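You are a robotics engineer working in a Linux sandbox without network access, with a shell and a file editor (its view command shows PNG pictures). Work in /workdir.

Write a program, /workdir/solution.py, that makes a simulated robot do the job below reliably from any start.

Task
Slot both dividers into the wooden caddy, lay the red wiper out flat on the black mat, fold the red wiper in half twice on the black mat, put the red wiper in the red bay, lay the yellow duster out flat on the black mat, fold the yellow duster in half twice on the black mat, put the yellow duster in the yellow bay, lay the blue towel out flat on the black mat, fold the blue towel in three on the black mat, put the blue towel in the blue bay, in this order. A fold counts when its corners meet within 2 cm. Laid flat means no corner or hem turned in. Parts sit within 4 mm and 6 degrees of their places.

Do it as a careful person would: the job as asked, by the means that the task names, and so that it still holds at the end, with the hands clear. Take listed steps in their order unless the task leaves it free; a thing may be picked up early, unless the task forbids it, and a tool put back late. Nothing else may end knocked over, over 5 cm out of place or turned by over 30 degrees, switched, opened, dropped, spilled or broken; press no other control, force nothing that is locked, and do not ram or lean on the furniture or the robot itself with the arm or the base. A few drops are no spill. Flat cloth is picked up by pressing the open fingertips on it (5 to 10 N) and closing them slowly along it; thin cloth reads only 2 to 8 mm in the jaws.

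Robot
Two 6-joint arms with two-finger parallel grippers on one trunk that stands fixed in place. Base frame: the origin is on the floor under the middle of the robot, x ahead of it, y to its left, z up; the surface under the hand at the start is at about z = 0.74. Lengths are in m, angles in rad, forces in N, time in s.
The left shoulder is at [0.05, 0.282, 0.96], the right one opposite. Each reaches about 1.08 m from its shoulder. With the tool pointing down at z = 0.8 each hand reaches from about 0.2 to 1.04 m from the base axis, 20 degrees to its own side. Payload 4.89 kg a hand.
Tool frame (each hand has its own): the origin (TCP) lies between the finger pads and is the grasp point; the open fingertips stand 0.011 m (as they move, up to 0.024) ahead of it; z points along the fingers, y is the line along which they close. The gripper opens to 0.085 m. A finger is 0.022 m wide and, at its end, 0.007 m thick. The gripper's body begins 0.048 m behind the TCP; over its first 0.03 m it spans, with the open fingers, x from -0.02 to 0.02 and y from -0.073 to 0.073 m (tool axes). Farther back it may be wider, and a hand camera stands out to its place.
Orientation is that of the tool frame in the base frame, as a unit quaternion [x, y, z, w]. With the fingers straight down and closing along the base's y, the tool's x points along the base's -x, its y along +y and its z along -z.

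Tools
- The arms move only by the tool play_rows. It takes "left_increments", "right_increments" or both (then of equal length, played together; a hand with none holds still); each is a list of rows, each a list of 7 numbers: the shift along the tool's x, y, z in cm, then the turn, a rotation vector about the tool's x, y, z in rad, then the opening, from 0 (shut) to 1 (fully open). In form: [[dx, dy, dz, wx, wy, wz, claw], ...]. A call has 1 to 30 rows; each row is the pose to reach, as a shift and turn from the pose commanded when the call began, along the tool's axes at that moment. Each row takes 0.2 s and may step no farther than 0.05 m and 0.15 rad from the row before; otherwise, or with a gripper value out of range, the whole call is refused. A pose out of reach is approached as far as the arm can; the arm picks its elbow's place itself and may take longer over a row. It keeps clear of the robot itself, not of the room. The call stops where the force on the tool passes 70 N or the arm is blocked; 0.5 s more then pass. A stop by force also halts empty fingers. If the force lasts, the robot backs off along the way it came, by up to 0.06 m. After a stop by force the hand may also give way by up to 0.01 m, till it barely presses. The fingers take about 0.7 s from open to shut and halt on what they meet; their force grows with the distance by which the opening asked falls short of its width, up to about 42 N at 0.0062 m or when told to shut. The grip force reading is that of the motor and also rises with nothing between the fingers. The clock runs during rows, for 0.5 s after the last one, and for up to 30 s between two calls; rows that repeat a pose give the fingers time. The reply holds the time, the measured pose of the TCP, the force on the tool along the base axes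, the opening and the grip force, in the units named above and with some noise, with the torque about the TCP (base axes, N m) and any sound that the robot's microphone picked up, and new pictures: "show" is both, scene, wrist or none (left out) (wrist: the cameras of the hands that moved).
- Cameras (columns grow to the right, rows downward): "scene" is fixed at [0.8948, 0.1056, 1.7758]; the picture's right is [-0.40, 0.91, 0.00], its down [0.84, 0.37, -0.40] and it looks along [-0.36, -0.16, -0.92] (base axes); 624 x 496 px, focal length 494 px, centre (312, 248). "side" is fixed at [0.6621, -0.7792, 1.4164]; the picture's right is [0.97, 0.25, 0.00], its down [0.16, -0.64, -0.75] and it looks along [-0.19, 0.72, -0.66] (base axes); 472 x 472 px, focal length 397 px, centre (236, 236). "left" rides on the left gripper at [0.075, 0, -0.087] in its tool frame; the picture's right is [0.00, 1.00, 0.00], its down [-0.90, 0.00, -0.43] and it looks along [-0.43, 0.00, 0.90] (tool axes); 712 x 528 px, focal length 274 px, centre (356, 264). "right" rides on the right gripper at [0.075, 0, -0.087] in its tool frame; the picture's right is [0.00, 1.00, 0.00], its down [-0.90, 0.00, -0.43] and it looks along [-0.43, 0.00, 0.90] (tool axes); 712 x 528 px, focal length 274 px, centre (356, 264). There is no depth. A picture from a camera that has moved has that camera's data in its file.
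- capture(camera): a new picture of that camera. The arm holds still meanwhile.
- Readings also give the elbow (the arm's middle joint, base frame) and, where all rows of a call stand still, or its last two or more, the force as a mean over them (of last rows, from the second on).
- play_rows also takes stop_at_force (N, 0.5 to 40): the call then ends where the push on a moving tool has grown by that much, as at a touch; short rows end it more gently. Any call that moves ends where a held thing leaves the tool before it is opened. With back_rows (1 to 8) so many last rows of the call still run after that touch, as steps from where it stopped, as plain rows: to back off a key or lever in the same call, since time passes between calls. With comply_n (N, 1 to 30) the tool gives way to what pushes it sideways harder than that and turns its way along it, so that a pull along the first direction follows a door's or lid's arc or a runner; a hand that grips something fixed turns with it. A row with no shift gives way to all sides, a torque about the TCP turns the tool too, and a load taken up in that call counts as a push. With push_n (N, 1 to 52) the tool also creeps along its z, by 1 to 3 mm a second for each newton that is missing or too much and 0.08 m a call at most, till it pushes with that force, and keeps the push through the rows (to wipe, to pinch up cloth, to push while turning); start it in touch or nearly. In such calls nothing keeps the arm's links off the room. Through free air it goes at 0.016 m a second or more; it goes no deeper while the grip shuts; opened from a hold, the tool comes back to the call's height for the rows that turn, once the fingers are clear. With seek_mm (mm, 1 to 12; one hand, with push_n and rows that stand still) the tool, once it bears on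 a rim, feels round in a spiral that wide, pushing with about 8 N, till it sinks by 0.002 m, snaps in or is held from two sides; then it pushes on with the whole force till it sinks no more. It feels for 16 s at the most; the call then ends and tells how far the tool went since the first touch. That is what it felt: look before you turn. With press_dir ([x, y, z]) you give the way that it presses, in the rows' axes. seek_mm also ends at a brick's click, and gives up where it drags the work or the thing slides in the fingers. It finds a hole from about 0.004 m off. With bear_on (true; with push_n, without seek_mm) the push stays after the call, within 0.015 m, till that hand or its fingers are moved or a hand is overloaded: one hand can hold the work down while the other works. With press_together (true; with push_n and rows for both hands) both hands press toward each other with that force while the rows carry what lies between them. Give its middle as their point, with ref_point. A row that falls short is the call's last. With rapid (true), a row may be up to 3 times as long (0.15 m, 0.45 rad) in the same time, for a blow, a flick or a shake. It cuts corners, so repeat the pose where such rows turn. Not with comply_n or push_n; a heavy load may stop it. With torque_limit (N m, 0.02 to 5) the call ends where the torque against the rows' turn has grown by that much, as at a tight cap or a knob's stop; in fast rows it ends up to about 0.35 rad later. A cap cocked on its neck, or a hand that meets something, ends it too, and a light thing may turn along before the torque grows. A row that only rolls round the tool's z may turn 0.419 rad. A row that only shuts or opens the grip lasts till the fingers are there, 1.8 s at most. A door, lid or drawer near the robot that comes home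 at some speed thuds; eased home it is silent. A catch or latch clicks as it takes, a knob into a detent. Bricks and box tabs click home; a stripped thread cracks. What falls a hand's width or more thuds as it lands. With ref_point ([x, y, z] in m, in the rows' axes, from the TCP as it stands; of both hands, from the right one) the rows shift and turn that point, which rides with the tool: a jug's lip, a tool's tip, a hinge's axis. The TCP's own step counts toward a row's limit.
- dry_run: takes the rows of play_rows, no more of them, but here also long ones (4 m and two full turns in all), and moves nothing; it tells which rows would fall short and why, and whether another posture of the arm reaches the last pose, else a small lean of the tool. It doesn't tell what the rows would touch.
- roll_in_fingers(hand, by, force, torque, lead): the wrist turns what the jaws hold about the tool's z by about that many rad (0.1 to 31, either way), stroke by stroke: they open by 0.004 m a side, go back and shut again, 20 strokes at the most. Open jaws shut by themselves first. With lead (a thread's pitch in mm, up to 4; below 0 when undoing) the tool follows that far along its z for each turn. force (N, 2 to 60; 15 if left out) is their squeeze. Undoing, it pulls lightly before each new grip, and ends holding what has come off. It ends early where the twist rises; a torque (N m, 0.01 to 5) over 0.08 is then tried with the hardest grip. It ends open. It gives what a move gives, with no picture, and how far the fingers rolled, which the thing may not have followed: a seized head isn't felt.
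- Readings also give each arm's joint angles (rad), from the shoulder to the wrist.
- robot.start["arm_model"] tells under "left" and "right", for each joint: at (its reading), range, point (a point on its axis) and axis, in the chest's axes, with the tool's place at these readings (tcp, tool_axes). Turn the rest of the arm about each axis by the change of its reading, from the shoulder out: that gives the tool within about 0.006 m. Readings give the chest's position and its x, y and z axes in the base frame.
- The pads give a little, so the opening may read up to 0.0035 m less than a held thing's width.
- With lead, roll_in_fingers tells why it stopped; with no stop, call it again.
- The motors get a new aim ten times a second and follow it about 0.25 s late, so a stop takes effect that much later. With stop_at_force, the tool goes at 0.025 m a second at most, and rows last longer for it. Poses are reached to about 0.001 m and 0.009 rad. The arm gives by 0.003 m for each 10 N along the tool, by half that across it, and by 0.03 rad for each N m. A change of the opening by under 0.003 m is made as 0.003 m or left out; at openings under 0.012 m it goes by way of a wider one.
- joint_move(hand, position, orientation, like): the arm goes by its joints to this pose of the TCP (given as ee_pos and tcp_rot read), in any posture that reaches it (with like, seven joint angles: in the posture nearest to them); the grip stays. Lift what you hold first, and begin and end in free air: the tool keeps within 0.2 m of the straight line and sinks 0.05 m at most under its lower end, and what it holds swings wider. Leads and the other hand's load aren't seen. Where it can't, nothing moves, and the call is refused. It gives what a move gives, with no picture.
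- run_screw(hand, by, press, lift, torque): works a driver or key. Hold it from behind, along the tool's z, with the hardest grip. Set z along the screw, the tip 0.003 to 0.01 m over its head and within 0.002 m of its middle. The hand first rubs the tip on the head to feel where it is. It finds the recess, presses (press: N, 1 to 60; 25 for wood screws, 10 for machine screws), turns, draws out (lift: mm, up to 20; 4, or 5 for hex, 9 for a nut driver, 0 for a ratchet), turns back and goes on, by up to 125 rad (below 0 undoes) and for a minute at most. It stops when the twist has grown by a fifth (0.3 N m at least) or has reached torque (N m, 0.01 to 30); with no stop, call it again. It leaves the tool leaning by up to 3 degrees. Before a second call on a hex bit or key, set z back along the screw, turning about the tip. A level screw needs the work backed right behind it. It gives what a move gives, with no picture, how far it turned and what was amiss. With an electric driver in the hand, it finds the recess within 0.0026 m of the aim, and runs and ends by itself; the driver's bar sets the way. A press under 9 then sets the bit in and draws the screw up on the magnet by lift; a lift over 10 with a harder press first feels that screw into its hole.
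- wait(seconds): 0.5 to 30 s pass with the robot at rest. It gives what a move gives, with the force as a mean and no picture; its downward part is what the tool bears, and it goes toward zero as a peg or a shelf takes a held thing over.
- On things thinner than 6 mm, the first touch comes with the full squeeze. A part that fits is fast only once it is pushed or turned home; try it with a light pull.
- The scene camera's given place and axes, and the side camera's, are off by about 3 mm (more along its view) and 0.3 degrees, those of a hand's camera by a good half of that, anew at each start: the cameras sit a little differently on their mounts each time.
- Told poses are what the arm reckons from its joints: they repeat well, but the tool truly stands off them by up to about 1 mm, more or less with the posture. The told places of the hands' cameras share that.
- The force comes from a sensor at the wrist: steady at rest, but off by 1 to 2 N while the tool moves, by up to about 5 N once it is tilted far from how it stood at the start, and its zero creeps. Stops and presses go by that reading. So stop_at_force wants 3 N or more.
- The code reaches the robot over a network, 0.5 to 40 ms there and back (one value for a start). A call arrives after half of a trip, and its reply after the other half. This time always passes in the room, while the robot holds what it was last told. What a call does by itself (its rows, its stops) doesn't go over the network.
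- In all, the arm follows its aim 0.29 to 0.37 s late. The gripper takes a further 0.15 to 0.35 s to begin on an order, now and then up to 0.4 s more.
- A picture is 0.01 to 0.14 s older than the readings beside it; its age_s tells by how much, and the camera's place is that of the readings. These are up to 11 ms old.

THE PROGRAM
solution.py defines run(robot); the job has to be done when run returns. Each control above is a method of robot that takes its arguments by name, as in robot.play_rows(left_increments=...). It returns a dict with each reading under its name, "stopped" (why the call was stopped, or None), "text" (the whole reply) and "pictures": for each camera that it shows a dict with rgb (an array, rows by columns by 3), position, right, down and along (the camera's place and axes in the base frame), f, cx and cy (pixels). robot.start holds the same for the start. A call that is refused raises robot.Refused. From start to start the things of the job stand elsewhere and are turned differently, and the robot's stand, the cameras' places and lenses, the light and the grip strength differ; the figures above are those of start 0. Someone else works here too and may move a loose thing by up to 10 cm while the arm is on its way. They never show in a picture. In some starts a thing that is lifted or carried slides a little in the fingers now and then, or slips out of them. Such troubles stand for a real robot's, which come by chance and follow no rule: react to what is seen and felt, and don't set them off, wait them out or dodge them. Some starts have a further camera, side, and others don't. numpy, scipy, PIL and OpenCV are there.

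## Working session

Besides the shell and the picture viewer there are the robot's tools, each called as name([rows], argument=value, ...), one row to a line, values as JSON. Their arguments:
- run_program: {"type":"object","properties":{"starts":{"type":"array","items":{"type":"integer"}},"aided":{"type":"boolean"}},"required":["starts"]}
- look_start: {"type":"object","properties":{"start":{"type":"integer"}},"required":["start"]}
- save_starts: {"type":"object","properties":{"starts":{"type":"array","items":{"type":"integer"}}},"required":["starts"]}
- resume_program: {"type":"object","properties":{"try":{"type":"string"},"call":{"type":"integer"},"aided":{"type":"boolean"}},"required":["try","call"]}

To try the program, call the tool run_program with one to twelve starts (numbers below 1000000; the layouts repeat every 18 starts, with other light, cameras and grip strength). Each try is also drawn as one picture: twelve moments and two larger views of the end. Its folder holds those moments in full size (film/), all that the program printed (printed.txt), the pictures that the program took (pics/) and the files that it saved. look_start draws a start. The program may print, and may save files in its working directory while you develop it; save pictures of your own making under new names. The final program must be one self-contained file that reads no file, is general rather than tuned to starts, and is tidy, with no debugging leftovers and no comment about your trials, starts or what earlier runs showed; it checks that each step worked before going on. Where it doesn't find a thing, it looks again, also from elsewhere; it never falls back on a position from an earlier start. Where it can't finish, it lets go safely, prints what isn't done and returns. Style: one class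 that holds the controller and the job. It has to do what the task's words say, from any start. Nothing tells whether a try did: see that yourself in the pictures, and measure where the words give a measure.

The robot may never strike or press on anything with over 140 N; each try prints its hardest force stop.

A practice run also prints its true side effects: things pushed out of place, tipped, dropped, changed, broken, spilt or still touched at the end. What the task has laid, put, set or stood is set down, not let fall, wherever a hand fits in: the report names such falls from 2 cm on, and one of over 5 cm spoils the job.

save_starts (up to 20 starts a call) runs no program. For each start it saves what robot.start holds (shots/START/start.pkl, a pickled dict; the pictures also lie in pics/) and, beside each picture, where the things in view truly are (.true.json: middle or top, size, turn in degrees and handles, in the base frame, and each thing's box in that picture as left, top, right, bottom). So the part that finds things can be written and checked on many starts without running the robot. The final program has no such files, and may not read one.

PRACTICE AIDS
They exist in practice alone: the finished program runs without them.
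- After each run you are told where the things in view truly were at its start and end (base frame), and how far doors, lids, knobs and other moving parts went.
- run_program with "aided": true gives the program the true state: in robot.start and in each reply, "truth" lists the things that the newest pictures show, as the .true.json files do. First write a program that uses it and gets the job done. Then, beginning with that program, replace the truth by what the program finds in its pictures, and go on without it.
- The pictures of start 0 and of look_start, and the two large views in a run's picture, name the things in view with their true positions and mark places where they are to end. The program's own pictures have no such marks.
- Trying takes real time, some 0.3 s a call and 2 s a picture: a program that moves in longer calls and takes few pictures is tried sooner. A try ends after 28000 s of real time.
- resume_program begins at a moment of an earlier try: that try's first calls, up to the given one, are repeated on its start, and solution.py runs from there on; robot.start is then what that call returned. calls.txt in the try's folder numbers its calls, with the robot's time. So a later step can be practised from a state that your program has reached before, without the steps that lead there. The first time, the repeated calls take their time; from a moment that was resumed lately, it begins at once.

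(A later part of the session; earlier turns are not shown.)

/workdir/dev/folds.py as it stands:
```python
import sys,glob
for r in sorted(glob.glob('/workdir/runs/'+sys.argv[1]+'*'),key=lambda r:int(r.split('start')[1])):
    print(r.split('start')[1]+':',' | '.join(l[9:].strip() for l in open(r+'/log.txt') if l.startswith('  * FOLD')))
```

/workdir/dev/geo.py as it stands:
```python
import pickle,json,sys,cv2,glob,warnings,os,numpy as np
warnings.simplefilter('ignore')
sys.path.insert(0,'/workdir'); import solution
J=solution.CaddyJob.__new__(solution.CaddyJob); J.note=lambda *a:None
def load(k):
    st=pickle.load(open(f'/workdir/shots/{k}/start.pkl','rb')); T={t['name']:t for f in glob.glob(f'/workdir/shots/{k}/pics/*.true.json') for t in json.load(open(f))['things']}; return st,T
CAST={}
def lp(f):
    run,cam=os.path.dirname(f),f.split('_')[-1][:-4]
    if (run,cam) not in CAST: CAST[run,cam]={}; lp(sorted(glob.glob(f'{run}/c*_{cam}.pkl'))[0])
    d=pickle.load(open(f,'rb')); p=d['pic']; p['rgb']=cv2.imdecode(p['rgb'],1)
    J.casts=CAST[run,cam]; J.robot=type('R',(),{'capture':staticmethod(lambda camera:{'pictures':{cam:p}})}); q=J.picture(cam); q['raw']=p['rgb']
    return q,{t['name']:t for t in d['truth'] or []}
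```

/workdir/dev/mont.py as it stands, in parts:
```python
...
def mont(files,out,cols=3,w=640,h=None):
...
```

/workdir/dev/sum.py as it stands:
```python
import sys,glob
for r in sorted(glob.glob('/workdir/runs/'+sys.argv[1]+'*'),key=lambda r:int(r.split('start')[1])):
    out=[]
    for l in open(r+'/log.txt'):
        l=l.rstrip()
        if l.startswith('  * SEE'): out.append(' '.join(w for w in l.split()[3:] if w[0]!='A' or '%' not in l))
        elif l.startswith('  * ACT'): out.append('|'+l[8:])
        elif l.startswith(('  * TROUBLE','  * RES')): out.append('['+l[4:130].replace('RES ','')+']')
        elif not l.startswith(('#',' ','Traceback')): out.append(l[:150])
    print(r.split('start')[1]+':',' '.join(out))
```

```bash
cd /workdir; python3 dev/sum.py 111 | sed 's/TROUBLE the corners of the \([a-z]*\) cloth do not meet/X/g' | cut -c1-1100; python3 dev/folds.py 111; grep -h MOUNT runs/111*/log.txt | head -30
```

```text
0: [over F-1 27,-0,-21 t0 z105] [A F-1 25,-1,-22 t2 z73] [B F-1 27,-0,-21 t0 z73] [in F0 26,-0,-21 t0 z46] [[1.0, 1.0, 1.0, 1.0]] [long 89] [over F-1 -1,-2,-22 t0 z105] [A F-1 0,-5,-21 t9 z72] [B F-0 0,-1,-22 t0 z73] [in F9 0,-1,-22 t0 z46] [[1.0, 1.0, 1.0, 1.0]] [short 152] 22% |S o4.4 |Lo182 n0.0 |Lo199 n2.0 d204 F2 |Lo279 n1.6 d263 F2 |Sh224 n7.6 d196 F2 76% |P o2.8/2.8 d171 F3 95% |s0:13 97% |s5:8 99% [flat 347] o3.6/3.2 d231 F3 45% [X] ! 45% |P o3.6/4.0 d173 F2 40% |S o3.2 |Lo268 n2.0 d286 F2 |Sh220 n1.2 d194 F2 |Sh231 n3.6 d208 F2 44% |S o3.2 |Lo238 n1.6 d210 F1 |Sh215 n2.8 d224 F2 89% |P o2.8/2.4 d162 F3 87% |W [TROUBLE the red cloth is not in sight] [TROUBLE the red cloth is not in sight] [TROUBLE the red cloth is not in sight] [TROUBLE the red cloth is not in sight] [TROUBLE the red cloth is not in sight]
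1: [over F-1 28,-0,-21 t0 z104] [A F-1 28,-0,-22 t2 z75] [B F-1 29,0,-21 t0 z72] [in F-0 29,0,-21 t0 z46] [[1.0, 1.0, 1.0, 1.0]] [long 84] [over F-1 0,0,-22 t0 z106] [A F-0 0,-3,-21 t9 z72] [B F-0 0,0,-21 t0 z72] [in F10 0,1,-22 t0 z46] [[1.0, 1.0, 1.0, 1.0]] [short 145] 25% |S o5.6 |Lo288 n1.6 d268 F2 |Sh193 n1.6 d162 F6 94% |s3:17 96% |s2:11 98% |s4:15 97% |s5:10 99% |P o2.9/3.6 d164 F3 97% |s2:13 98% [flat 330] o2.9/2.9 d234 F1 51% o3.6 o4.3 27% [stowed 444] 26% |S o2.0 |Sh251 n2.0 d254 F3 b-133 73% |S o2.3 |Lo255 n1.6 d248 F2 |Lo282 n1.6 d284 F2 |Sh240 n0.0 |Sh254 n9.2 d225 F1 95% |s2:18 98% |s5:7 100% [flat 668] o3.2/2.9 d234 F0 47% [X] ! 47% |P o2.0/3.2 d184 F2 48% |S o9.2 |Sh236
2: [over F-1 26,-1,-21 t0 z105] [A F-0 25,-0,-21 t2 z75] [B F-1 26,-1,-20 t0 z74] [in F6 26,-0,-20 t0 z46] [[1.0, 1.0, 1.0, 1.0]] [long 85] [over F-0 0,-2,-21 t0 z106] [A F-0 0,-5,-20 t9 z73] [B F-1 -0,-2,-20 t0 z74] [in F7 -0,-2,-20 t0 z46] [[1.0, 1.0, 1.0, 1.0]] [short 145] 27% |S o2.7 |Lo255 n1.7 d300 F2 |Sh231 n8.8 d197 F3 74% |P o2.4/3.1 d146 F2 87% |W |W |W |W |W 85% |S o2.7 |Sh236 n2.4 d226 F3 b-44 87% |W |W |W |W 88% |S o2.4 |Sh208 n1.7 d188 F4 b134 94% |s2:22 97% |s5:12 99% [flat 514] o3.7/3.7 d234 F2 46% [X] ! 46% |P o2.4/7.1 d168 F3 55% |P o2.4/3.7 d171 F3 58% |S o2.4 |Sh236 n2.4 d209 F3 b-166 49% |S o4.1 |Sh241 n2.7 d230 F3 b144 41% |S o8.2 |Sh211
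3: [over F-0 28,-0,-21 t0 z105] [A F-0 27,0,-22 t2 z74] [B F0 27,-0,-21 t0 z72] [in F1 28,-1,-21 t0 z46] [[1.0, 1.0, 1.0, 0.99]] [long 85] [over F0 1,-0,-21 t0 z105] [A F-0 0,-4,-20 t9 z74] [B F0 -0,0,-21 t0 z72] [in F2 -0,0,-21 t0 z46] [[1.0, 1.0, 1.0, 1.0]] [short 148] 30% |S o3.8 |Lo282 n1.8 d272 F2 |Sh233 n2.1 d214 F2 79% |P o2.4/8.4 d168 F2 83% |W |W |W |W |W |W |W 79% |F o2.8/2.8 d169 F2 78% |P o2.8/7.7 d170 F2 97% |s0:13 97% |s2:8 99% [flat 431] o2.4/2.8 d235 F2 53% o3.5 o4.6 26% [stowed 545] 32% |S o2.4 |Sh238 n0.0 |Sh234 n1.8 d217 F2 b-109 98% |s0:11 98% |s4:7 99% [flat 659] o2.4/2.1 d234 F2 53% o2.4 o3.2 26% [stowed 774] 33% |S
5: [over F-0 28,-0,-22 t1 z104] [A F-0 26,-0,-23 t3 z70] [B F-1 28,-0,-22 t1 z70] [in F1 27,-0,-21 t0 z46] [[1.0, 1.0, 1.0, 1.0]] [long 85] [over F-0 1,0,-25 t0 z102] [A F-0 0,-5,-25 t9 z69] [B F0 0,-1,-25 t0 z69] [in F2 -0,-1,-26 t0 z46] [[1.0, 1.0, 1.0, 1.0]] [short 146] 25% |S o4.8 |Lo237 n1.7 d235 F1 |Sh226 n1.7 d193 F3 89% |W 89% |F o2.7/2.7 d185 F3 79% |W |W |W |W [TROUBLE stopped in row 9 (left hand): the force on the tool passed its limit at 76 N (the readings are from after the stop) (h] ! 82% |P o2.7/2.7 d184 F3 98% |s3:8 98% [flat 369] o2.3/2.3 d234 F2 50% o3.6 o4.0 27% [stowed 484] 21% |S o2.1 |Sh190 n0.0 |Sh234 n1.7 d222 F3 b-139 75% |P o2.1/2.3 d159 F3 93% |s2:16 96% |s0:11 98% |s3:12 99% [flat 634] o7.6/2.3 d236 F2 52% [X] ! 52% |P o2.7/2.3 d170 F2 46% |S o8.8 |Sh220 n2.1 d199 F3 b164 43% |P
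7: [over F-1 30,-0,-22 t0 z105] [A F-0 28,0,-22 t2 z76] [B F-0 29,0,-21 t1 z69] [in F1 29,-1,-22 t0 z46] [[1.0, 0.97, 1.0, 1.0]] [long 87] [over F-0 1,-1,-21 t0 z106] [A F0 1,-5,-21 t9 z73] [B F-1 1,-0,-21 t0 z73] [in F1 1,-1,-21 t0 z46] [[0.97, 0.91, 1.0, 1.0]] [short 153] 27% |S o2.4 |Sh208 n0.0 |Sh232 n1.6 d209 F3 b164 100% |P o2.8/2.8 d199 F2 98% |s5:13 100% [flat 278] o2.8/3.2 36% [stowed 351] 27% |S o4.0 |Lo287 n1.6 d261 F4 |Sh225 n3.2 d204 F3 44% |S o2.8 |Sh235 n7.2 d200 F2 b-166 68% |P o2.8/2.8 d185 F3 97% |s3:13 98% |s0:7 98% |s4:8 100% [flat 576] o2.8/3.6 d236 F2 48% [X] ! 48% |P o3.2/3.6 d163 F4 41% |S o8.0 |Lo272 n1.6 d259 F3 |Sh225 n1.6 d235 F2 95% |s3:15 98% [flat 759] o3.6/2.8 d233 F2 49% [X] ! 49% |P o2.4/4.4 d174 F3 50% |S o3.6 |Lo259 n1.6 d256 F2
8: [over F-0 29,0,-21 t0 z104] [A F-1 29,-0,-23 t2 z75] [B F-0 29,0,-21 t0 z72] [in F1 30,0,-21 t0 z46] [[1.0, 1.0, 0.98, 0.92]] [long 88] [over F1 0,1,-21 t0 z106] [A F-0 0,-2,-20 t9 z73] [B F0 -1,1,-21 t0 z73] [in F9 -0,0,-21 t0 z46] [[1.0, 1.0, 0.98, 1.0]] [short 149] 26% |S o2.4 |Sh240 n0.0 |Sh239 n1.5 d245 F3 b15 64% |P o9.9/2.9 d200 F2 99% |P o2.9/2.9 d197 F1 99% |s4:14 100% [flat 306] o2.9/7.9 36% [stowed 379] 26% |S o3.5 |Lo245 n1.5 d268 F2 |Sh218 n3.3 d200 F2 50% |S o8.4 |Sh263 n1.5 d255 F2 b153 86% |P o2.4/2.9 d169 F2 95% |s5:29 99% [flat 571] o3.5/2.4 d233 F2 48% [X] ! 48% |P o4.4/2.4 d182 F1 50% |S o3.5 |Lo269 n1.5 d264 F2 |Sh226 n0.0 |Sh223 n2.4 d220 F2 79% |P
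10: [over F-2 28,0,-25 t2 z95] [A F-2 27,-0,-27 t5 z62] [B F-2 28,1,-26 t3 z59] [in F-0 29,1,-24 t0 z46] [[1.0, 1.0, 1.0, 1.0]] [long 83] [over F-1 -0,2,-21 t0 z106] [A F-2 -0,-2,-20 t9 z73] [B F-1 -0,1,-21 t0 z72] [in F6 0,1,-21 t0 z46] [[1.0, 1.0, 1.0, 1.0]] [short 144] 25% |S o3.5 |Lo255 n1.6 d235 F1 |Sh225 n2.4 d224 F2 77% |P o2.9/2.4 d184 F3 97% |s4:8 99% [flat 279] o2.9/2.4 d233 F2 53% o3.2 o4.0 27% [stowed 392] 30% |S o3.5 |Lo269 n1.6 d264 F3 |Sh228 n2.4 d205 F3 36% |S o2.4 |Sh212 n0.8 |Sh224 n2.4 d226 F3 b-23 34% |S o1.9 |Sh215 n0.0 |Sh205 n2.4 d197 F2 b119 38% |S o2.9 |Sh177 n1.9 d183 F3 b115 48% |S o1.9 |Lo227 n1.6 d199 F2 |Sh219
12: [over F-1 28,1,-21 t0 z105] [A F-0 27,1,-22 t2 z73] [B F-1 28,-0,-21 t1 z71] [in F5 28,0,-21 t0 z46] [[1.0, 1.0, 1.0, 1.0]] [long 84] [over F-0 -0,-0,-21 t0 z105] [A F-1 0,-4,-21 t9 z73] [B F-0 0,-0,-21 t0 z73] [in F8 -1,-1,-21 t0 z46] [[1.0, 1.0, 1.0, 1.0]] [short 147] 29% |S o1.9 |Lo279 n1.5 d302 F2 |Sh215 n2.2 d228 F2 81% |P o1.9/3.0 d172 F2 97% |s4:12 98% [flat 283] o3.0/3.7 d232 F2 50% [X] ! 50% |P o3.0/5.9 d174 F2 49% |S o2.2 |Sh243 n2.2 d218 F2 b-167 68% |S o2.2 |Sh232 n2.2 d212 F2 b133 96% |s3:18 98% |s5:11 99% [flat 501] o3.3/3.0 d233 F2 50% [X] ! 50% |P o3.7/3.7 d175 F2 48% |S o3.3 |Lo264 n1.5 d237 F2 |Sh176 n2.2 d163 F7 79% |S o1.9 |Sh229 [TROUBLE a pose is out of reach] n4.1 d201 F2 b165 ! 30% |S o4.1 |Lo283 n1.9 d292 F2
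13: [TROUBLE the long divider cannot be made out] [TROUBLE the long divider cannot be made out] [TROUBLE the long divider cannot be made out] [TROUBLE the long divider cannot be made out] [TROUBLE the long divider cannot be made out] [TROUBLE the long divider cannot be made out] [TROUBLE the long divider cannot be made out] [TROUBLE the long divider cannot be made out] [TROUBLE the long divider does not go in] [TROUBLE the short divider cannot be made out] [TROUBLE the short divider is not in sight] [TROUBLE the short divider is not in sight] [TROUBLE the short divider is not in sight] [TROUBLE the short divider cannot be made out] [TROUBLE the short divider cannot be made out]
14: [over F-1 29,-0,-20 t0 z106] [A F-1 29,-0,-22 t2 z74] [B F-1 29,-1,-21 t0 z72] [in F0 29,-1,-21 t0 z46] [[1.0, 1.0, 1.0, 1.0]] [long 83] [over F0 0,1,-22 t0 z106] [A F-0 1,-3,-21 t9 z74] [B F0 1,1,-22 t0 z73] [in F1 0,1,-21 t0 z46] [[1.0, 1.0, 1.0, 1.0]] [short 145] 25% |S o2.9 |Sh219 n2.0 d201 F2 b72 98% |P o2.9/2.9 d201 F3 98% |s0:8 99% [flat 246] o2.9/3.5 36% [X] ! 36% |S o2.9 |Sh236 n2.9 d228 F1 b-44 95% |P o2.9/2.9 d195 F2 91% |s3:25 94% |s0:11 96% |s5:7 99% [flat 407] o3.2/2.9 34% [stowed 474] 35% |S o2.9 |Sh228 n1.7 d197 F2 b107 88% |W 84% |P o2.3/8.4 d173 F2 97% |s4:18 100% [flat 598] o2.9/2.9 d233 F1 53% o3.5 o4.1 27% [stowed 715] 23% |S o3.2 |Sh232
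17: [over F-1 28,0,-21 t0 z106] [A F-1 27,0,-21 t2 z73] [B F-0 28,0,-21 t0 z72] [in F0 28,0,-21 t0 z46] [[1.0, 1.0, 1.0, 1.0]] [long 86] [over F-1 -1,1,-21 t0 z106] [A F0 -1,-3,-20 t9 z73] [B F-0 -1,1,-20 t0 z72] [in F9 -1,0,-21 t0 z46] [[1.0, 1.0, 1.0, 1.0]] [short 146] 25% |S o2.9 |Sh240 n2.3 d228 F1 b167 67% |P o2.3/2.9 d196 F2 97% |s0:9 98% |s3:7 98% [flat 263] o2.3/2.9 36% [stowed 335] 20% |S o9.6 |Sh208 n0.0 |Sh209 n0.0 |Lo319 n1.7 d325 F2 |Sh219 n0.0 |Sh246 n2.0 d258 F2 82% |P o2.9/3.5 d159 F2 97% |s2:9 97% |s4:7 100% [flat 544] o3.2/2.9 d231 F2 47% [X] ! 47% |P o4.3/4.1 d164 F2 45% |S o7.5 |Sh235 n1.7 d214 F1 b-162 82% |W |W 87% |F o3.2/2.3 d159 F1 76% |P o2.9/2.3 d162 F1 81% |W
0: air L11,-11 R-1,5 | down L38,-29 R5,-7 h24 | Q252/106/267/123 a10 o3.6/3.2 d231 F3 L37,-31 R5,-8 h22
1: air L-1,3 R4,-1 | down L-1,2 R25,23 h29 | Q261/130/256/126 a6 o2.9/2.9 d234 F1 L-1,3 R25,23 h15 | c2.3 | air 11,8 -8,-25 -3,7 1,10 | down -13,-21 -4,6 13,7 4,8 =38 h32 | Q128/130/131/140 a2 o3.6 o4.3 -4,6 -13,-21 13,8 5,8 =39 h15 | air 12,4 -2,-16 -12,8 2,5 | down -2,9 -11,-14 10,4 4,2 =30 h22 | BAY o3.6 -2,8 -11,-14 10,4 3,2 =30 h20 | air L-4,-1 R-3,-2 | down L0,0 R1,-1 h20 | Q258/114/258/118 a5 o3.2/2.9 d234 F0 L-2,0 R-9,1 h15
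2: air L-4,5 R0,-1 | down L7,-6 R1,4 h20 | Q258/114/259/119 a4 o3.7/3.7 d234 F2 L7,-6 R0,3 h15
3: air L3,-2 R4,1 | down L-1,0 R0,0 h31 | Q258/130/258/128 a3 o2.4/2.8 d235 F2 L0,0 R0,0 h9 | c-0.7 | air -3,-1 -5,-1 4,0 4,2 | down -8,1 2,-1 5,1 0,0 =15 h30 | Q129/130/130/135 a2 o3.5 o4.6 -7,1 2,-1 5,0 0,-1 =15 h15 | air -10,-4 4,-1 14,4 -8,0 | down -4,1 2,2 4,0 0,-3 =12 h21 | BAY o3.5 -4,1 2,2 4,0 0,-2 =12 h18 | air L3,1 R-1,-3 | down L3,-2 R3,2 h29 | Q258/128/258/128 a2 o2.4/2.1 d234 F2 L3,-1 R3,2 h8 | c1.3 | air 0,2 4,-2 0,-4 -5,4 | down -4,1 5,-5 1,0 -2,3 =11 h29 | Q129/132/132/135 a4 o2.4 o3.2 -5,2 5,-6 1,0 -2,4 =12 h16 | air -2,-14 6,2 2,4 -4,8 | down -2,0 4,0 1,-1 -2,1 =6 h24 | BAY o2.4 -2,0 4,0 1,-1 -2,1 =6 h24
5: air L-4,3 R2,2 | down L0,-1 R2,-1 h30 | Q258/130/258/127 a3 o2.3/2.3 d234 F2 L-1,-1 R2,-1 h11 | c0.8 | air -3,-2 3,2 4,3 -5,-3 | down -6,0 3,-2 4,1 0,0 =12 h29 | Q128/132/130/134 a2 o3.6 o4.0 -6,0 3,-2 4,1 -1,0 =12 h15 | air -22,-5 12,-1 10,5 -1,0 | down -6,1 2,0 4,1 -1,-3 =14 h23 | BAY o3.2 -6,2 2,1 4,1 -1,-3 =16 h18 | air L-24,-10 R-2,-7 | down L-27,-10 R8,8 h28 | Q258/132/260/130 a11 o7.6/2.3 d236 F2 L24,15 R0,7 h13
7: 47 41 | down 42,-136 -39,-137 -36,138 34,134 h26 | Q276/87/286/95 a3 o2.8/3.2 38,-137 -36,-135 -32,137 30,136 h13 | air 82,45 94,-27 -72,-33 -104,16 | down 118,30 116,-32 -129,-27 -104,28 h36 | BAY o4.4 126,30 125,-32 -138,-28 -113,30 h34 | air L-1,-3 R-4,-1 | down L2,1 R6,-1 h29 | Q257/137/257/113 a5 o2.8/3.6 d236 F2 L0,2 R2,0 h22 | air L-1,4 R-1,-3 | down L2,3 R1,3 h29 | Q254/113/262/135 a6 o3.6/2.8 d233 F2 L1,3 R1,2 h22
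8: 36 43 | down 31,136 -43,135 -30,-138 42,-134 h31 | Q280/92/283/87 a3 o2.9/7.9 26,136 -44,136 -26,-138 44,-135 h18 | air -105,23 -81,-30 91,-32 94,38 | down -115,19 -114,-35 115,-28 114,43 h37 | BAY o4.4 -134,36 -132,-42 134,-33 133,38 h26 | air L4,-4 R-5,-8 | down L6,-2 R-4,-7 h29 | Q256/115/263/135 a8 o3.5/2.4 d233 F2 L5,-2 R-5,-7 h20
10: air L0,-1 R1,-2 | down L1,-5 R1,3 h30 | Q260/130/257/129 a3 o2.9/2.4 d233 F2 L1,-4 R1,3 h11 | c-0.7 | air -1,0 4,-2 1,0 -3,2 | down -3,-2 2,-4 0,4 0,2 =8 h31 | Q127/133/136/132 a5 o3.2 o4.0 -3,-2 2,-4 0,4 0,2 =8 h13 | air -14,-8 9,-2 5,6 0,4 | down -33,-48 13,13 11,17 10,17 =79 h22 | BAY o3.5 -36,-48 14,14 12,18 10,17 =81 h21
12: air L2,1 R-5,-7 | down L1,2 R-1,0 h29 | Q257/134/257/113 a6 o3.0/3.7 d232 F2 L0,3 R-4,1 h22 | air L-4,-1 R-3,1 | down L4,2 R2,2 h28 | Q258/115/260/135 a6 o3.3/3.0 d233 F2 L3,1 R-1,0 h22
13: 
14: 46 36 | down -40,140 42,130 41,-140 -44,-132 h27 | Q278/93/291/86 a5 o2.9/3.5 -36,138 34,135 40,-141 -39,-133 h15 | 35 38 | down 50,-123 -26,-142 -52,132 30,133 h25 | Q280/85/281/90 a8 o3.2/2.9 32,-129 -27,-139 -42,134 37,133 h19 | air 94,39 93,-30 -95,-43 -93,33 | down 98,43 108,-23 -100,-48 -108,29 h41 | BAY o6.1 115,42 125,-24 -117,-48 -123,29 h29 | air L5,1 R-2,-4 | down L3,0 R4,1 h30 | Q261/129/257/131 a2 o2.9/2.9 d233 F1 L3,0 R3,0 h8 | c0.0 | air -4,2 3,-2 5,-4 -4,2 | down -8,2 6,-6 5,0 -2,4 =16 h32 | Q128/131/132/137 a3 o3.5 o4.1 -8,2 6,-6 5,0 -2,4 =16 h19 | air -13,3 -11,-2 15,-1 8,1 | down -3,5 4,1 5,2 -6,-8 =15 h23 | BAY o3.2 -2,5 4,1 4,2 -6,-8 =15 h22
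17: 47 47 | down 37,134 -28,137 -39,-135 30,-135 h30 | Q276/90/285/93 a4 o2.3/2.9 36,135 -28,137 -38,-136 30,-136 h15 | air -93,28 -75,-29 88,-27 79,29 | down -113,29 -123,-30 120,-35 115,35 h27 | BAY o4.1 -134,31 -138,-30 138,-36 134,34 h17 | air L6,3 R0,-1 | down L1,-2 R0,3 h19 | Q261/114/251/114 a6 o3.2/2.9 d231 F2 L1,-1 R1,2 h17
  * MOUNT left [-0.0012, -0.0005, -0.0019] [0.4127, 0.1236, 0.0006, -0.0068] [0.4136, 0.126, 0.0006, -0.0052]
  * MOUNT right [-0.0001, 0.0019, -0.0009] [0.4145, 0.1265, -0.002, -0.0029] [0.4107, 0.1266, -0.002, -0.0026]
  * MOUNT left [-0.0004, 0.0032, -0.0039] [0.4656, 0.0236, -0.0027, -0.0129] [0.4593, 0.0244, -0.0024, -0.0123]
  * MOUNT right [0.0005, 0.0005, -0.0011] [0.4627, 0.0249, 0.0002, -0.0038] [0.4617, 0.024, -0.001, -0.0033]
  * MOUNT left [0.0004, -0.0008, -0.0004] [0.4608, 0.0752, -0.0005, -0.0013] [0.4623, 0.0743, -0.0009, -0.0011]
  * MOUNT right [-0.0014, 0.001, 0.0019] [0.4641, 0.0732, -0.0003, 0.0064] [0.4621, 0.0759, 0.0008, 0.006]
  * MOUNT left [-0.0019, -0.0009, -0.0007] [0.5115, 0.0245, 0.0047, -0.0018] [0.5132, 0.0283, 0.0036, -0.0024]
  * MOUNT right [0.0014, 0.0012, -0.0026] [0.5127, 0.0259, -0.0025, -0.0084] [0.5103, 0.0231, -0.003, -0.0081]
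  * MOUNT left [-0.0006, -0.0013, -0.0059] [0.4604, 0.1255, 0.002, -0.0185] [0.4631, 0.1268, 0.0011, -0.019]
  * MOUNT right [-0.0067, -0.0007, -0.0017] [0.4603, 0.1137, 0.0036, -0.0046] [0.4617, 0.1272, 0.0031, -0.0062]
  * MOUNT right [-0.0, 0.0003, -0.0025] [0.4128, 0.1743, 0.0013, -0.0088] [0.4121, 0.1744, 0.0007, -0.0073]
  * MOUNT left [-0.0007, -0.0011, -0.0022] [0.5117, 0.075, -0.0014, -0.0069] [0.5138, 0.0763, -0.0007, -0.0072]
  * MOUNT right [-0.0008, -0.0001, -0.0008] [0.5123, 0.0759, -0.0, -0.0017] [0.5125, 0.0775, -0.0011, -0.0032]
  * MOUNT left [-0.0007, -0.0007, -0.0015] [0.4113, 0.0234, -0.0012, -0.0049] [0.4126, 0.0247, -0.0027, -0.0049]
  * MOUNT right [-0.0021, -0.0009, 0.0009] [0.4114, 0.0236, -0.0, 0.0032] [0.4132, 0.0278, 0.0004, 0.0026]
  * MOUNT left [0.0005, 0.0, -0.0031] [0.4132, 0.1253, -0.0035, -0.0089] [0.4132, 0.1244, -0.003, -0.0106]
  * MOUNT right [0.0008, -0.0028, -0.0037] [0.4092, 0.1264, 0.0032, -0.0113] [0.4147, 0.1248, 0.0045, -0.0121]
  * MOUNT left [0.002, 0.0004, -0.0022] [0.3608, -0.0229, -0.0003, -0.0066] [0.36, -0.0268, 0.0005, -0.0077]
  * MOUNT left [-0.0007, 0.0027, 0.0005] [0.515, 0.1243, 0.0014, 0.0007] [0.5095, 0.1257, 0.0008, 0.0023]
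  * MOUNT right [0.0012, 0.0019, -0.0018] [0.5128, 0.1271, 0.0005, -0.0055] [0.509, 0.1246, 0.0007, -0.0059]
```

```bash
cd /workdir; cat dev/all.py | head -20; cat dev/mont.py; for k in 0 1 2 3 5 7 8 12 17; do echo $k $(ls runs/111_start$k/f*.jpg | xargs -n1 basename | grep -v film); done
```

```text
import sys,glob,re
sys.path.insert(0,'/workdir/dev')
from mont import mont
# all.py run cols width kinds [lo hi]
lo,hi=(int(sys.argv[5]),int(sys.argv[6])) if len(sys.argv)>6 else (0,99999)
N=lambda f:int(re.search(r'(\d+)[a-z]?\.jpg',f).group(1))
fs=[f for r in sorted(glob.glob('/workdir/runs/'+sys.argv[1]),key=lambda r:int(r.split('start')[1])) for f in sorted(glob.glob(r+'/['+sys.argv[4]+'][0-9]*.jpg'),key=N) if lo<=N(f)<=hi]
mont(fs,'/workdir/dev/m.png',int(sys.argv[2]),int(sys.argv[3]),int(sys.argv[3]))
import sys,cv2,numpy as np,glob,os
def mont(files,out,cols=3,w=640,h=None):
    ims=[]
    if not files: return cv2.imwrite(out,np.zeros((8,8,3),np.uint8))
    for f in files:
        im=cv2.imread(f) if isinstance(f,str) else f
        hh=h or int(w*528/712)
        s=min(w/im.shape[1],hh/im.shape[0])
        r=cv2.resize(im,None,fx=s,fy=s,interpolation=cv2.INTER_AREA if s<1 else cv2.INTER_CUBIC)[:hh,:w]
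        c=np.zeros((hh,w,3),np.uint8); c[:r.shape[0],:r.shape[1]]=r
        if isinstance(f,str): cv2.putText(c,os.path.basename(f)[:-4],(4,16),0,0.5,(0,255,0),1,cv2.LINE_AA)
        ims.append(c)
    while len(ims)%cols: ims.append(np.zeros_like(ims[0]))
    cv2.imwrite(out,np.vstack([np.hstack(ims[i:i+cols]) for i in range(0,len(ims),cols)]))
if __name__=='__main__':
    mont(sys.argv[3:],"/workdir/dev/m.png",int(sys.argv[1]),int(sys.argv[2]),int(sys.argv[2]) if sys.argv[3].endswith("jpg") else None)
0 f238.jpg
1 f216.jpg f238.jpg f260.jpg f423.jpg
2 f313.jpg
3 f263.jpg f285.jpg f307.jpg f396.jpg f418.jpg f440.jpg
5 f231.jpg f253.jpg f275.jpg f384.jpg
7 f187.jpg f206.jpg f352.jpg f451.jpg
8 f198.jpg f217.jpg f348.jpg
12 f190.jpg f308.jpg
17 f174.jpg f193.jpg f352.jpg
```

```bash
cd /workdir/runs; python3 ../dev/mont.py 4 440 111_start0/f238.jpg 111_start1/f216.jpg 111_start1/f423.jpg 111_start2/f313.jpg 111_start3/f263.jpg 111_start5/f384.jpg 111_start7/f352.jpg 111_start7/f451.jpg 111_start8/f348.jpg 111_start12/f190.jpg 111_start12/f308.jpg 111_start17/f352.jpg
```

```text
(no output)
```

View /workdir/dev/m.png

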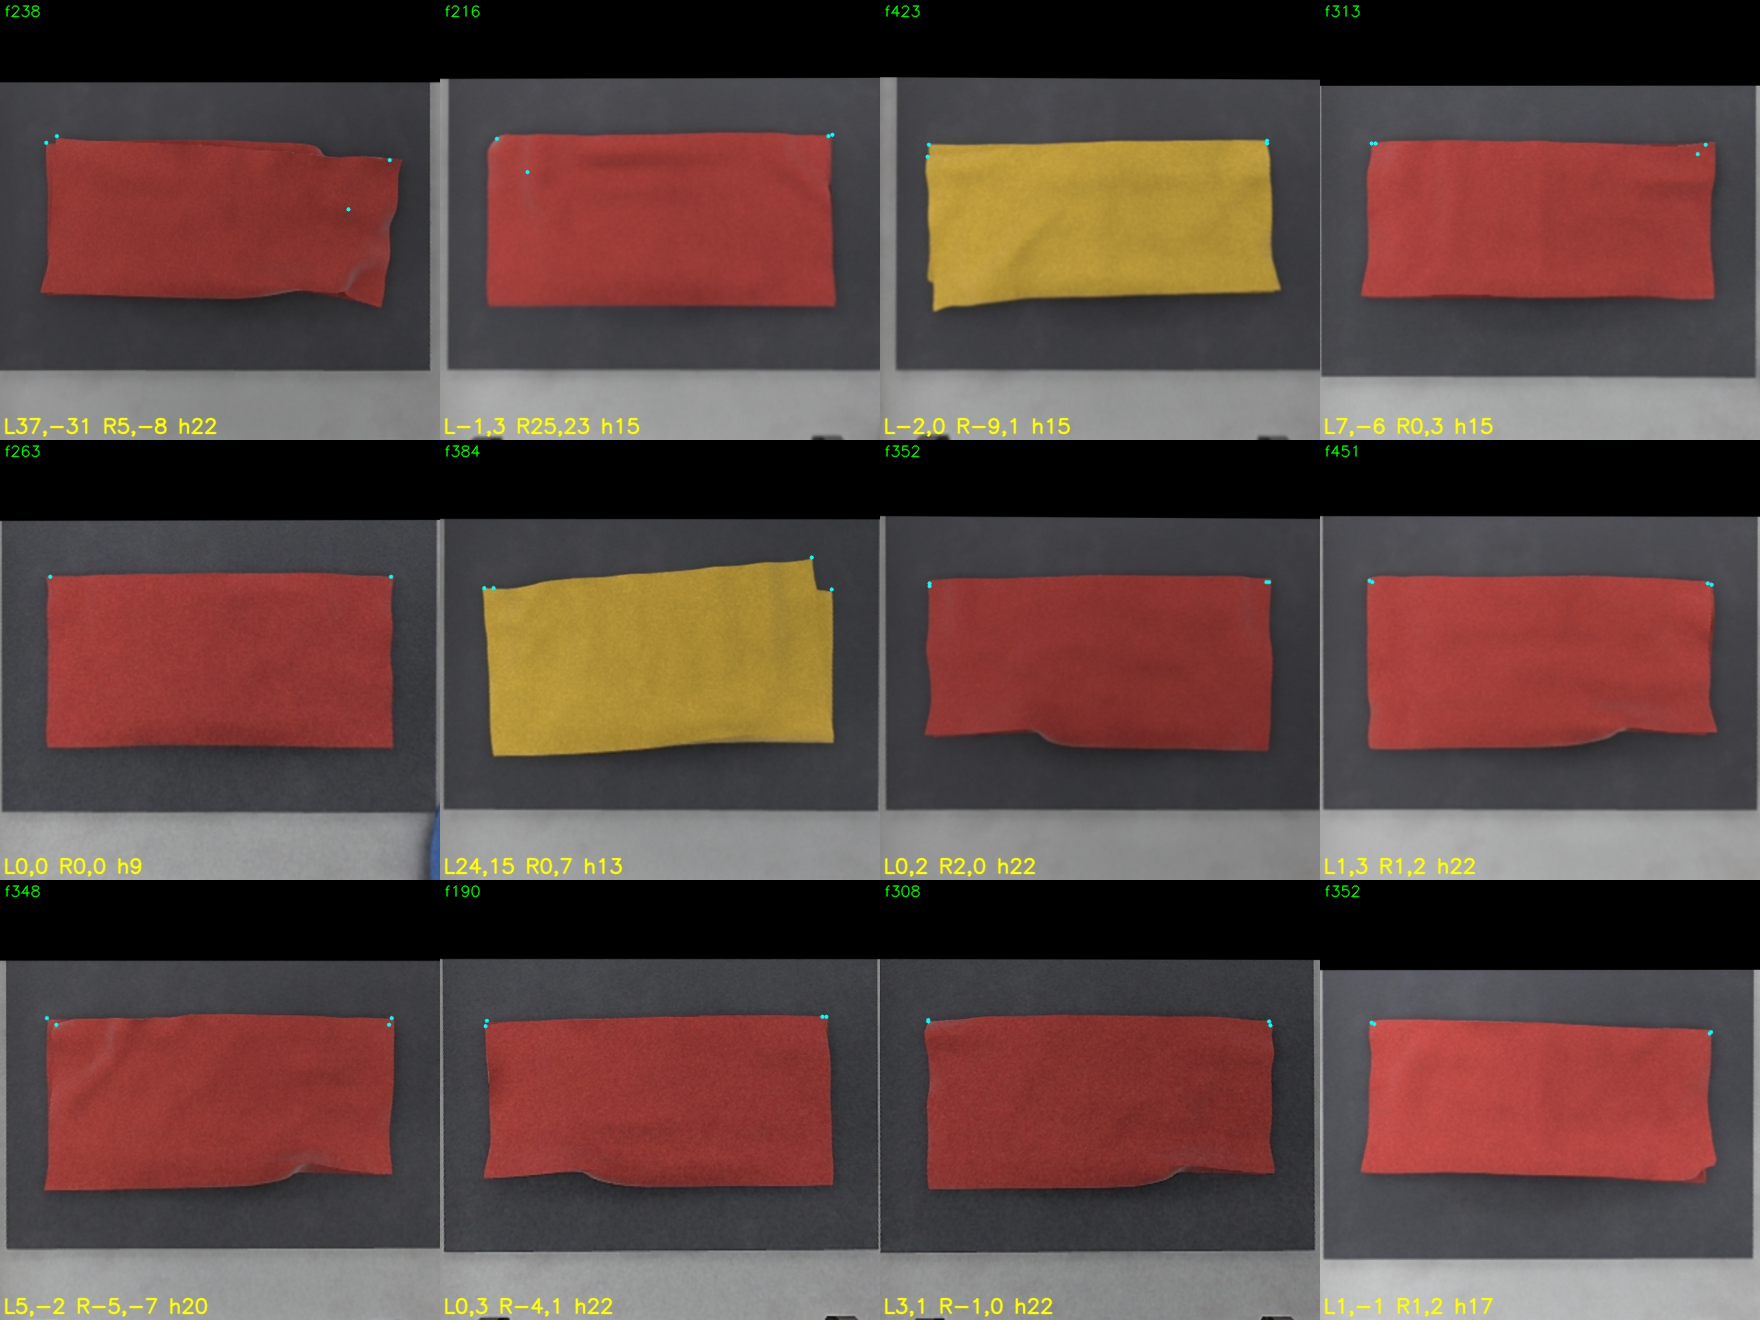

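```bash
cd /workdir; cat dev/zoom.py; python3 - <<'E'
import cv2,numpy as np,sys
sys.path.insert(0,'dev')
from mont import mont
ims=[]
for f,(x0,x1,y0,y1) in (('111_start12/f190.jpg',(40,360,340,520)),('111_start17/f352.jpg',(340,660,340,520)),('111_start1/f423.jpg',(40,360,340,520)),('111_start8/f348.jpg',(340,660,340,520)),('111_start2/f313.jpg',(340,660,340,520)),('111_start1/f216.jpg',(40,360,170,350))):
    im=cv2.imread('runs/'+f)[y0:y1,x0:x1].astype(float).sum(2); m=np.median(im[im>np.percentile(im,55)])
    im=cv2.GaussianBlur(im,(0,0),0.8)
    ims.append(cv2.cvtColor(np.uint8(np.clip((im/m-0.7)/0.5,0,1)*255),cv2.COLOR_GRAY2BGR))
mont(ims,'dev/m.png',3,600,340)
E
awk '/^#17[0-9] |^#18[0-9] /' runs/111_start12/log.txt | cut -c1-170
```

```text
import sys; sys.path.insert(0,'/workdir/dev')
from geo import *; from mont import mont
ims=[]; w=int(sys.argv[2]); x0,y0,h=map(int,sys.argv[3].split(','))
for a in sys.argv[4:]:
    r,n=a.split(':'); f=glob.glob(f'/workdir/runs/{r}{"" if "_" in r else "*"}/c{int(n):03d}_*.pkl')[0]; im=lp(f)[0]['raw'][y0-h:y0+h,x0-h:x0+h,::-1]
    im=cv2.resize(im,(w,w),interpolation=cv2.INTER_CUBIC); ims.append(np.uint8(255*(im/255)**0.7))
mont(ims,'/workdir/dev/m.png',int(sys.argv[1]),w,w)
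#170 285.9 {'rapid': True} | L [0.5144,0.1367,0.8775] F[-0.8,0.7,0.5] o85.1 | R [0.5151,-0.0902,0.8775] F[0.3,0.0,-0.1] o84.7
#171 287.4  | L [0.5141,0.1364,0.7667] F[0.2,0.2,1.0] o55.9 | R [0.5149,-0.0905,0.7667] F[0.5,-0.4,0.2] o55.9
#172 294.0 {'push_n': 6} | L [0.5145,0.1362,0.7696] F[-0.2,-0.7,7.1] o3.0 T[-0.06, -0.04, 0.01] | R [0.5157,-0.09,0.7697] F[0.5,-1.3,6.7] o3.7 T[-0.07, 0.05, -0.01]
#173 294.9  | L [0.5147,0.1365,0.7871] F[-0.2,0.7,0.2] o3.0 | R [0.5151,-0.0907,0.7868] F[0.2,0.0,-0.4] o3.7
#174 296.8  | L [0.3806,0.141,0.908] F[-0.7,0.0,0.3] o3.0 | R [0.3803,-0.0859,0.9081] F[0.2,0.0,0.0] o3.7
#175 298.0 {'stop_at_force': 3} | L [0.3803,0.143,0.9079] F[-0.3,-1.6,-0.2] o3.0 | R [0.3803,-0.0886,0.9081] F[0.3,1.9,-0.2] o3.7 STOP stopped in row 4 (right hand): the 
#176 298.8  | L [0.3803,0.1403,0.9077] F[-0.8,0.7,0.4] o3.0 | R [0.3807,-0.0856,0.9081] F[0.2,0.1,0.5] o3.7
#177 298.8 capture{'camera': 'left'}
#178 303.1  | L [0.6124,0.14,0.7728] F[-1.5,0.8,-0.3] o3.0 | R [0.6123,-0.0861,0.7733] F[0.7,1.0,0.3] o3.7
#179 303.1 capture{'camera': 'left'}
#180 305.8  | L [0.6476,0.1394,0.8078] F[-1.3,1.9,-0.8] o16.6 | R [0.6469,-0.0863,0.8069] F[1.0,0.9,-0.4] o16.6
#181 308.8  | L [0.6472,0.1325,0.8851] F[-0.9,1.5,-0.3] o33.7 | R [0.648,-0.1575,0.8851] F[0.5,0.9,-0.2] o33.7
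#182 311.2 {'rapid': True} | L [0.6146,0.0947,0.8778] F[0.4,0.7,-0.1] o33.7 | R [0.5402,-0.3529,1.0138] F[0.4,0.3,0.1] o85.1
#183 312.8  | L [0.6108,0.0948,0.7608] F[-0.4,1.2,1.0] o80.3
#184 314.5 {'push_n': 6} | L [0.6109,0.0947,0.7591] F[-1.1,0.7,4.9] o80.7 T[0.02, 0.0, 0.04]
#185 316.4  | L [0.6112,0.0942,0.8076] F[0.5,0.8,-1.2] o80.3
#186 318.5  | L [0.6101,-0.041,0.7612] F[-0.3,0.6,1.0] o80.3
#187 320.1 {'push_n': 6} | L [0.6109,-0.041,0.7599] F[-1.2,0.2,4.2] o80.7 T[-0.14, -0.02, -0.01]
#188 321.2  | L [0.6107,-0.0408,0.8078] F[-0.5,-0.1,-0.3] o80.3
#189 323.7 {'rapid': True} | L [0.6204,0.027,0.93] F[0.0,-0.5,-0.6] o85.1 | R [0.5402,-0.3536,1.014] F[0.6,-0.2,0.1] o85.1
```

View /workdir/dev/m.png

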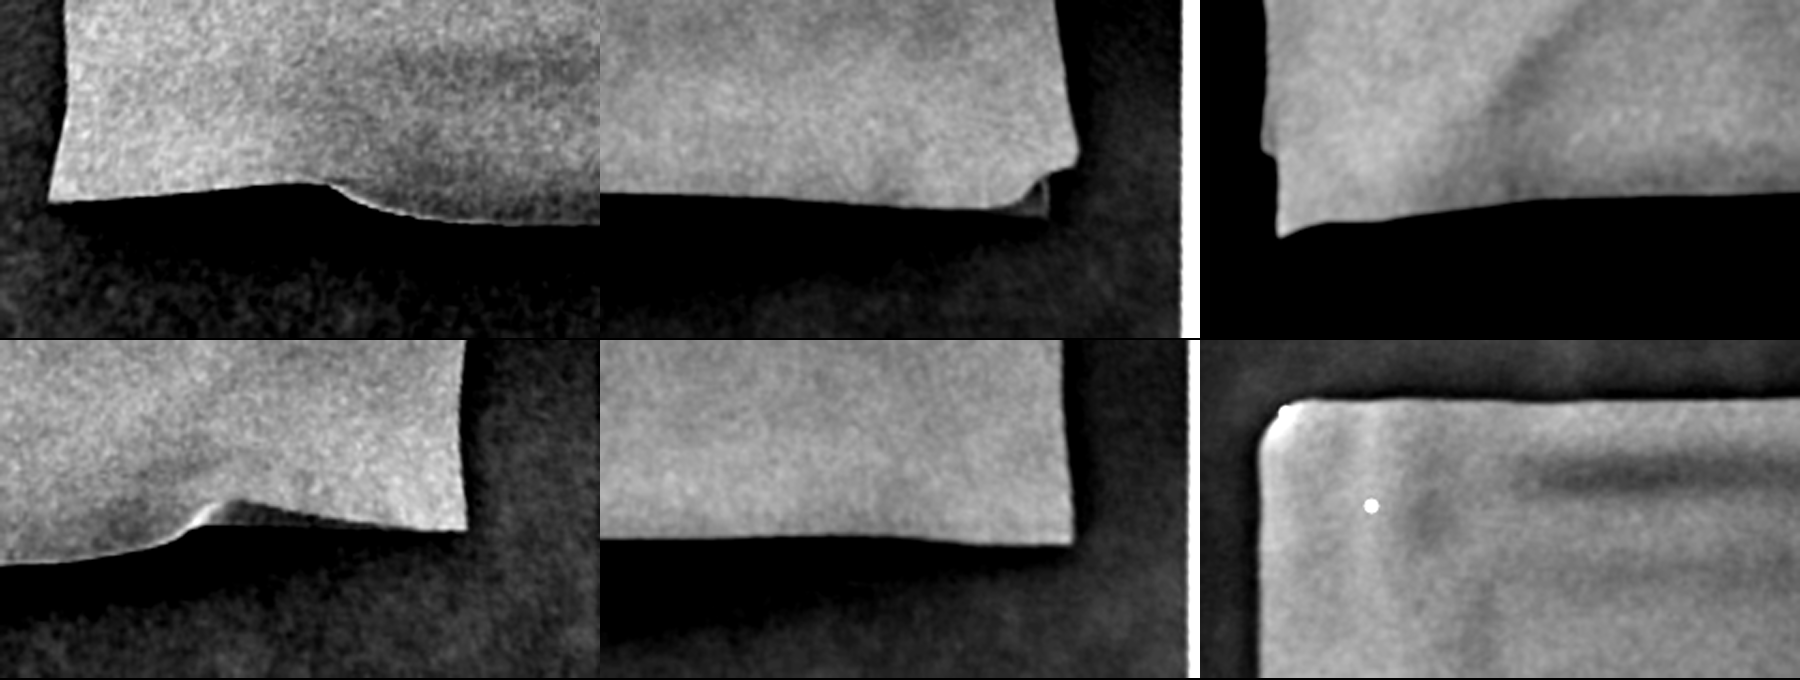

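```bash
cd /workdir
cat dev/geo.py | head -20; n=$(grep -n 'not in sight' runs/111_start0/log.txt | head -1 | cut -d: -f1); grep -n 'ACT W' runs/111_start0/log.txt | tail -1; m=$(grep -n 'ACT W' runs/111_start0/log.txt | tail -1 | cut -d: -f1); sed -n "$((m-3)),$((m+12))p" runs/111_start0/log.txt | cut -c1-220; echo; m=$(grep -n 'TROUBLE stopped' runs/111_start5/log.txt | head -1 | cut -d: -f1); sed -n "$((m-6)),$((m))p" runs/111_start5/log.txt | cut -c1-200
```

```text
import pickle,json,sys,cv2,glob,warnings,os,numpy as np
warnings.simplefilter('ignore')
sys.path.insert(0,'/workdir'); import solution
J=solution.CaddyJob.__new__(solution.CaddyJob); J.note=lambda *a:None
def load(k):
    st=pickle.load(open(f'/workdir/shots/{k}/start.pkl','rb')); T={t['name']:t for f in glob.glob(f'/workdir/shots/{k}/pics/*.true.json') for t in json.load(open(f))['things']}; return st,T
CAST={}
def lp(f):
    run,cam=os.path.dirname(f),f.split('_')[-1][:-4]
    if (run,cam) not in CAST: CAST[run,cam]={}; lp(sorted(glob.glob(f'{run}/c*_{cam}.pkl'))[0])
    d=pickle.load(open(f,'rb')); p=d['pic']; p['rgb']=cv2.imdecode(p['rgb'],1)
    J.casts=CAST[run,cam]; J.robot=type('R',(),{'capture':staticmethod(lambda camera:{'pictures':{cam:p}})}); q=J.picture(cam); q['raw']=p['rgb']
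    return q,{t['name']:t for t in d['truth'] or []}
545:  * ACT W
#394 655.4 capture{'camera': 'left'}
  * truth red 0.87 0.764 [[0.545, 0.246, 0.745], [0.339, 0.234, 0.747], [0.29, 0.011, 0.745], [0.534, 0.017, 0.748]]
  * SEE red  o2.8/2.4 d162 F3 A575 87%
  * ACT W
#395 656.9 {'rapid': True} | L [0.3581,0.2019,0.878] F[-0.3,0.6,0.2] o85.2
#396 659.4 {'rapid': True} | R [0.4861,-0.0435,0.8785] F[-0.1,0.1,0.9] o85.2
#397 660.5 {'rapid': True} | L [0.3571,0.2032,0.8774] F[0.2,0.5,-0.1] o85.2 | R [0.4856,0.0573,0.8787] F[0.1,0.0,0.2] o85.2
#398 662.7  | R [0.4856,0.0562,0.7708] F[-0.3,0.0,1.0] o40.4
#399 664.4 {'push_n': 4} | R [0.4857,0.0562,0.768] F[0.3,0.2,1.6] o40.4 T[-0.01, 0.03, 0.01]
#400 666.0  | L [0.3583,0.2025,0.7754] F[-0.2,0.1,0.4] o2.8
#401 670.4 {'stop_at_force': 4} | L [0.3024,0.2663,0.7724] F[2.6,-2.6,0.1] o2.4
#402 672.7  | L [0.3101,0.2565,0.8862] F[13.9,-20.1,-0.2] o34.0 | R [0.4756,-0.0113,0.885] F[-13.5,20.9,0.0] o40.4
#403 675.4 {'rapid': True} | L [0.4094,0.1248,1.0531] F[-0.8,0.5,0.0] o85.2 | R [0.4473,-0.2608,1.0141] F[-0.2,0.6,0.2] o85.2
#404 675.4 capture{'camera': 'left'}
#405 677.5 {'rapid': True} | L [0.6625,0.1256,0.9988] F[-0.3,0.7,0.2] o85.2 | R [0.4418,-0.2548,1.0142] F[0.1,0.1,0.6] o85.2
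#406 677.5 capture{'camera': 'left'}

#182 312.2 {'push_n': 4} | R [0.4462,0.0732,0.7676] F[-1.0,-0.3,5.0] o40.7 T[-0.04, -0.03, 0.0]
#183 313.9  | L [0.3149,0.2348,0.7752] F[0.4,-1.0,0.4] o1.7
#184 317.4 {'stop_at_force': 4} | L [0.2751,0.2834,0.7737] F[0.6,-1.7,-0.5] o1.7
#185 319.7  | L [0.2803,0.2776,0.8846] F[0.5,-1.0,-0.2] o33.6 | R [0.4413,-0.0009,0.8835] F[-0.3,0.1,-0.2] o40.3
  * ACT W
#186 322.2 {'rapid': True} | L [0.4648,0.0794,0.8768] F[0.1,0.3,-0.2] o33.6 STOP stopped in row 9 (left hand): the force on the tool passed its limit at 76 N (the readings are from after the 
  * TROUBLE stopped in row 9 (left hand): the force on the tool passed its limit at 76 N (the readings are from after the stop) (hand on the other arm); the commanded pose is now the measured one
```

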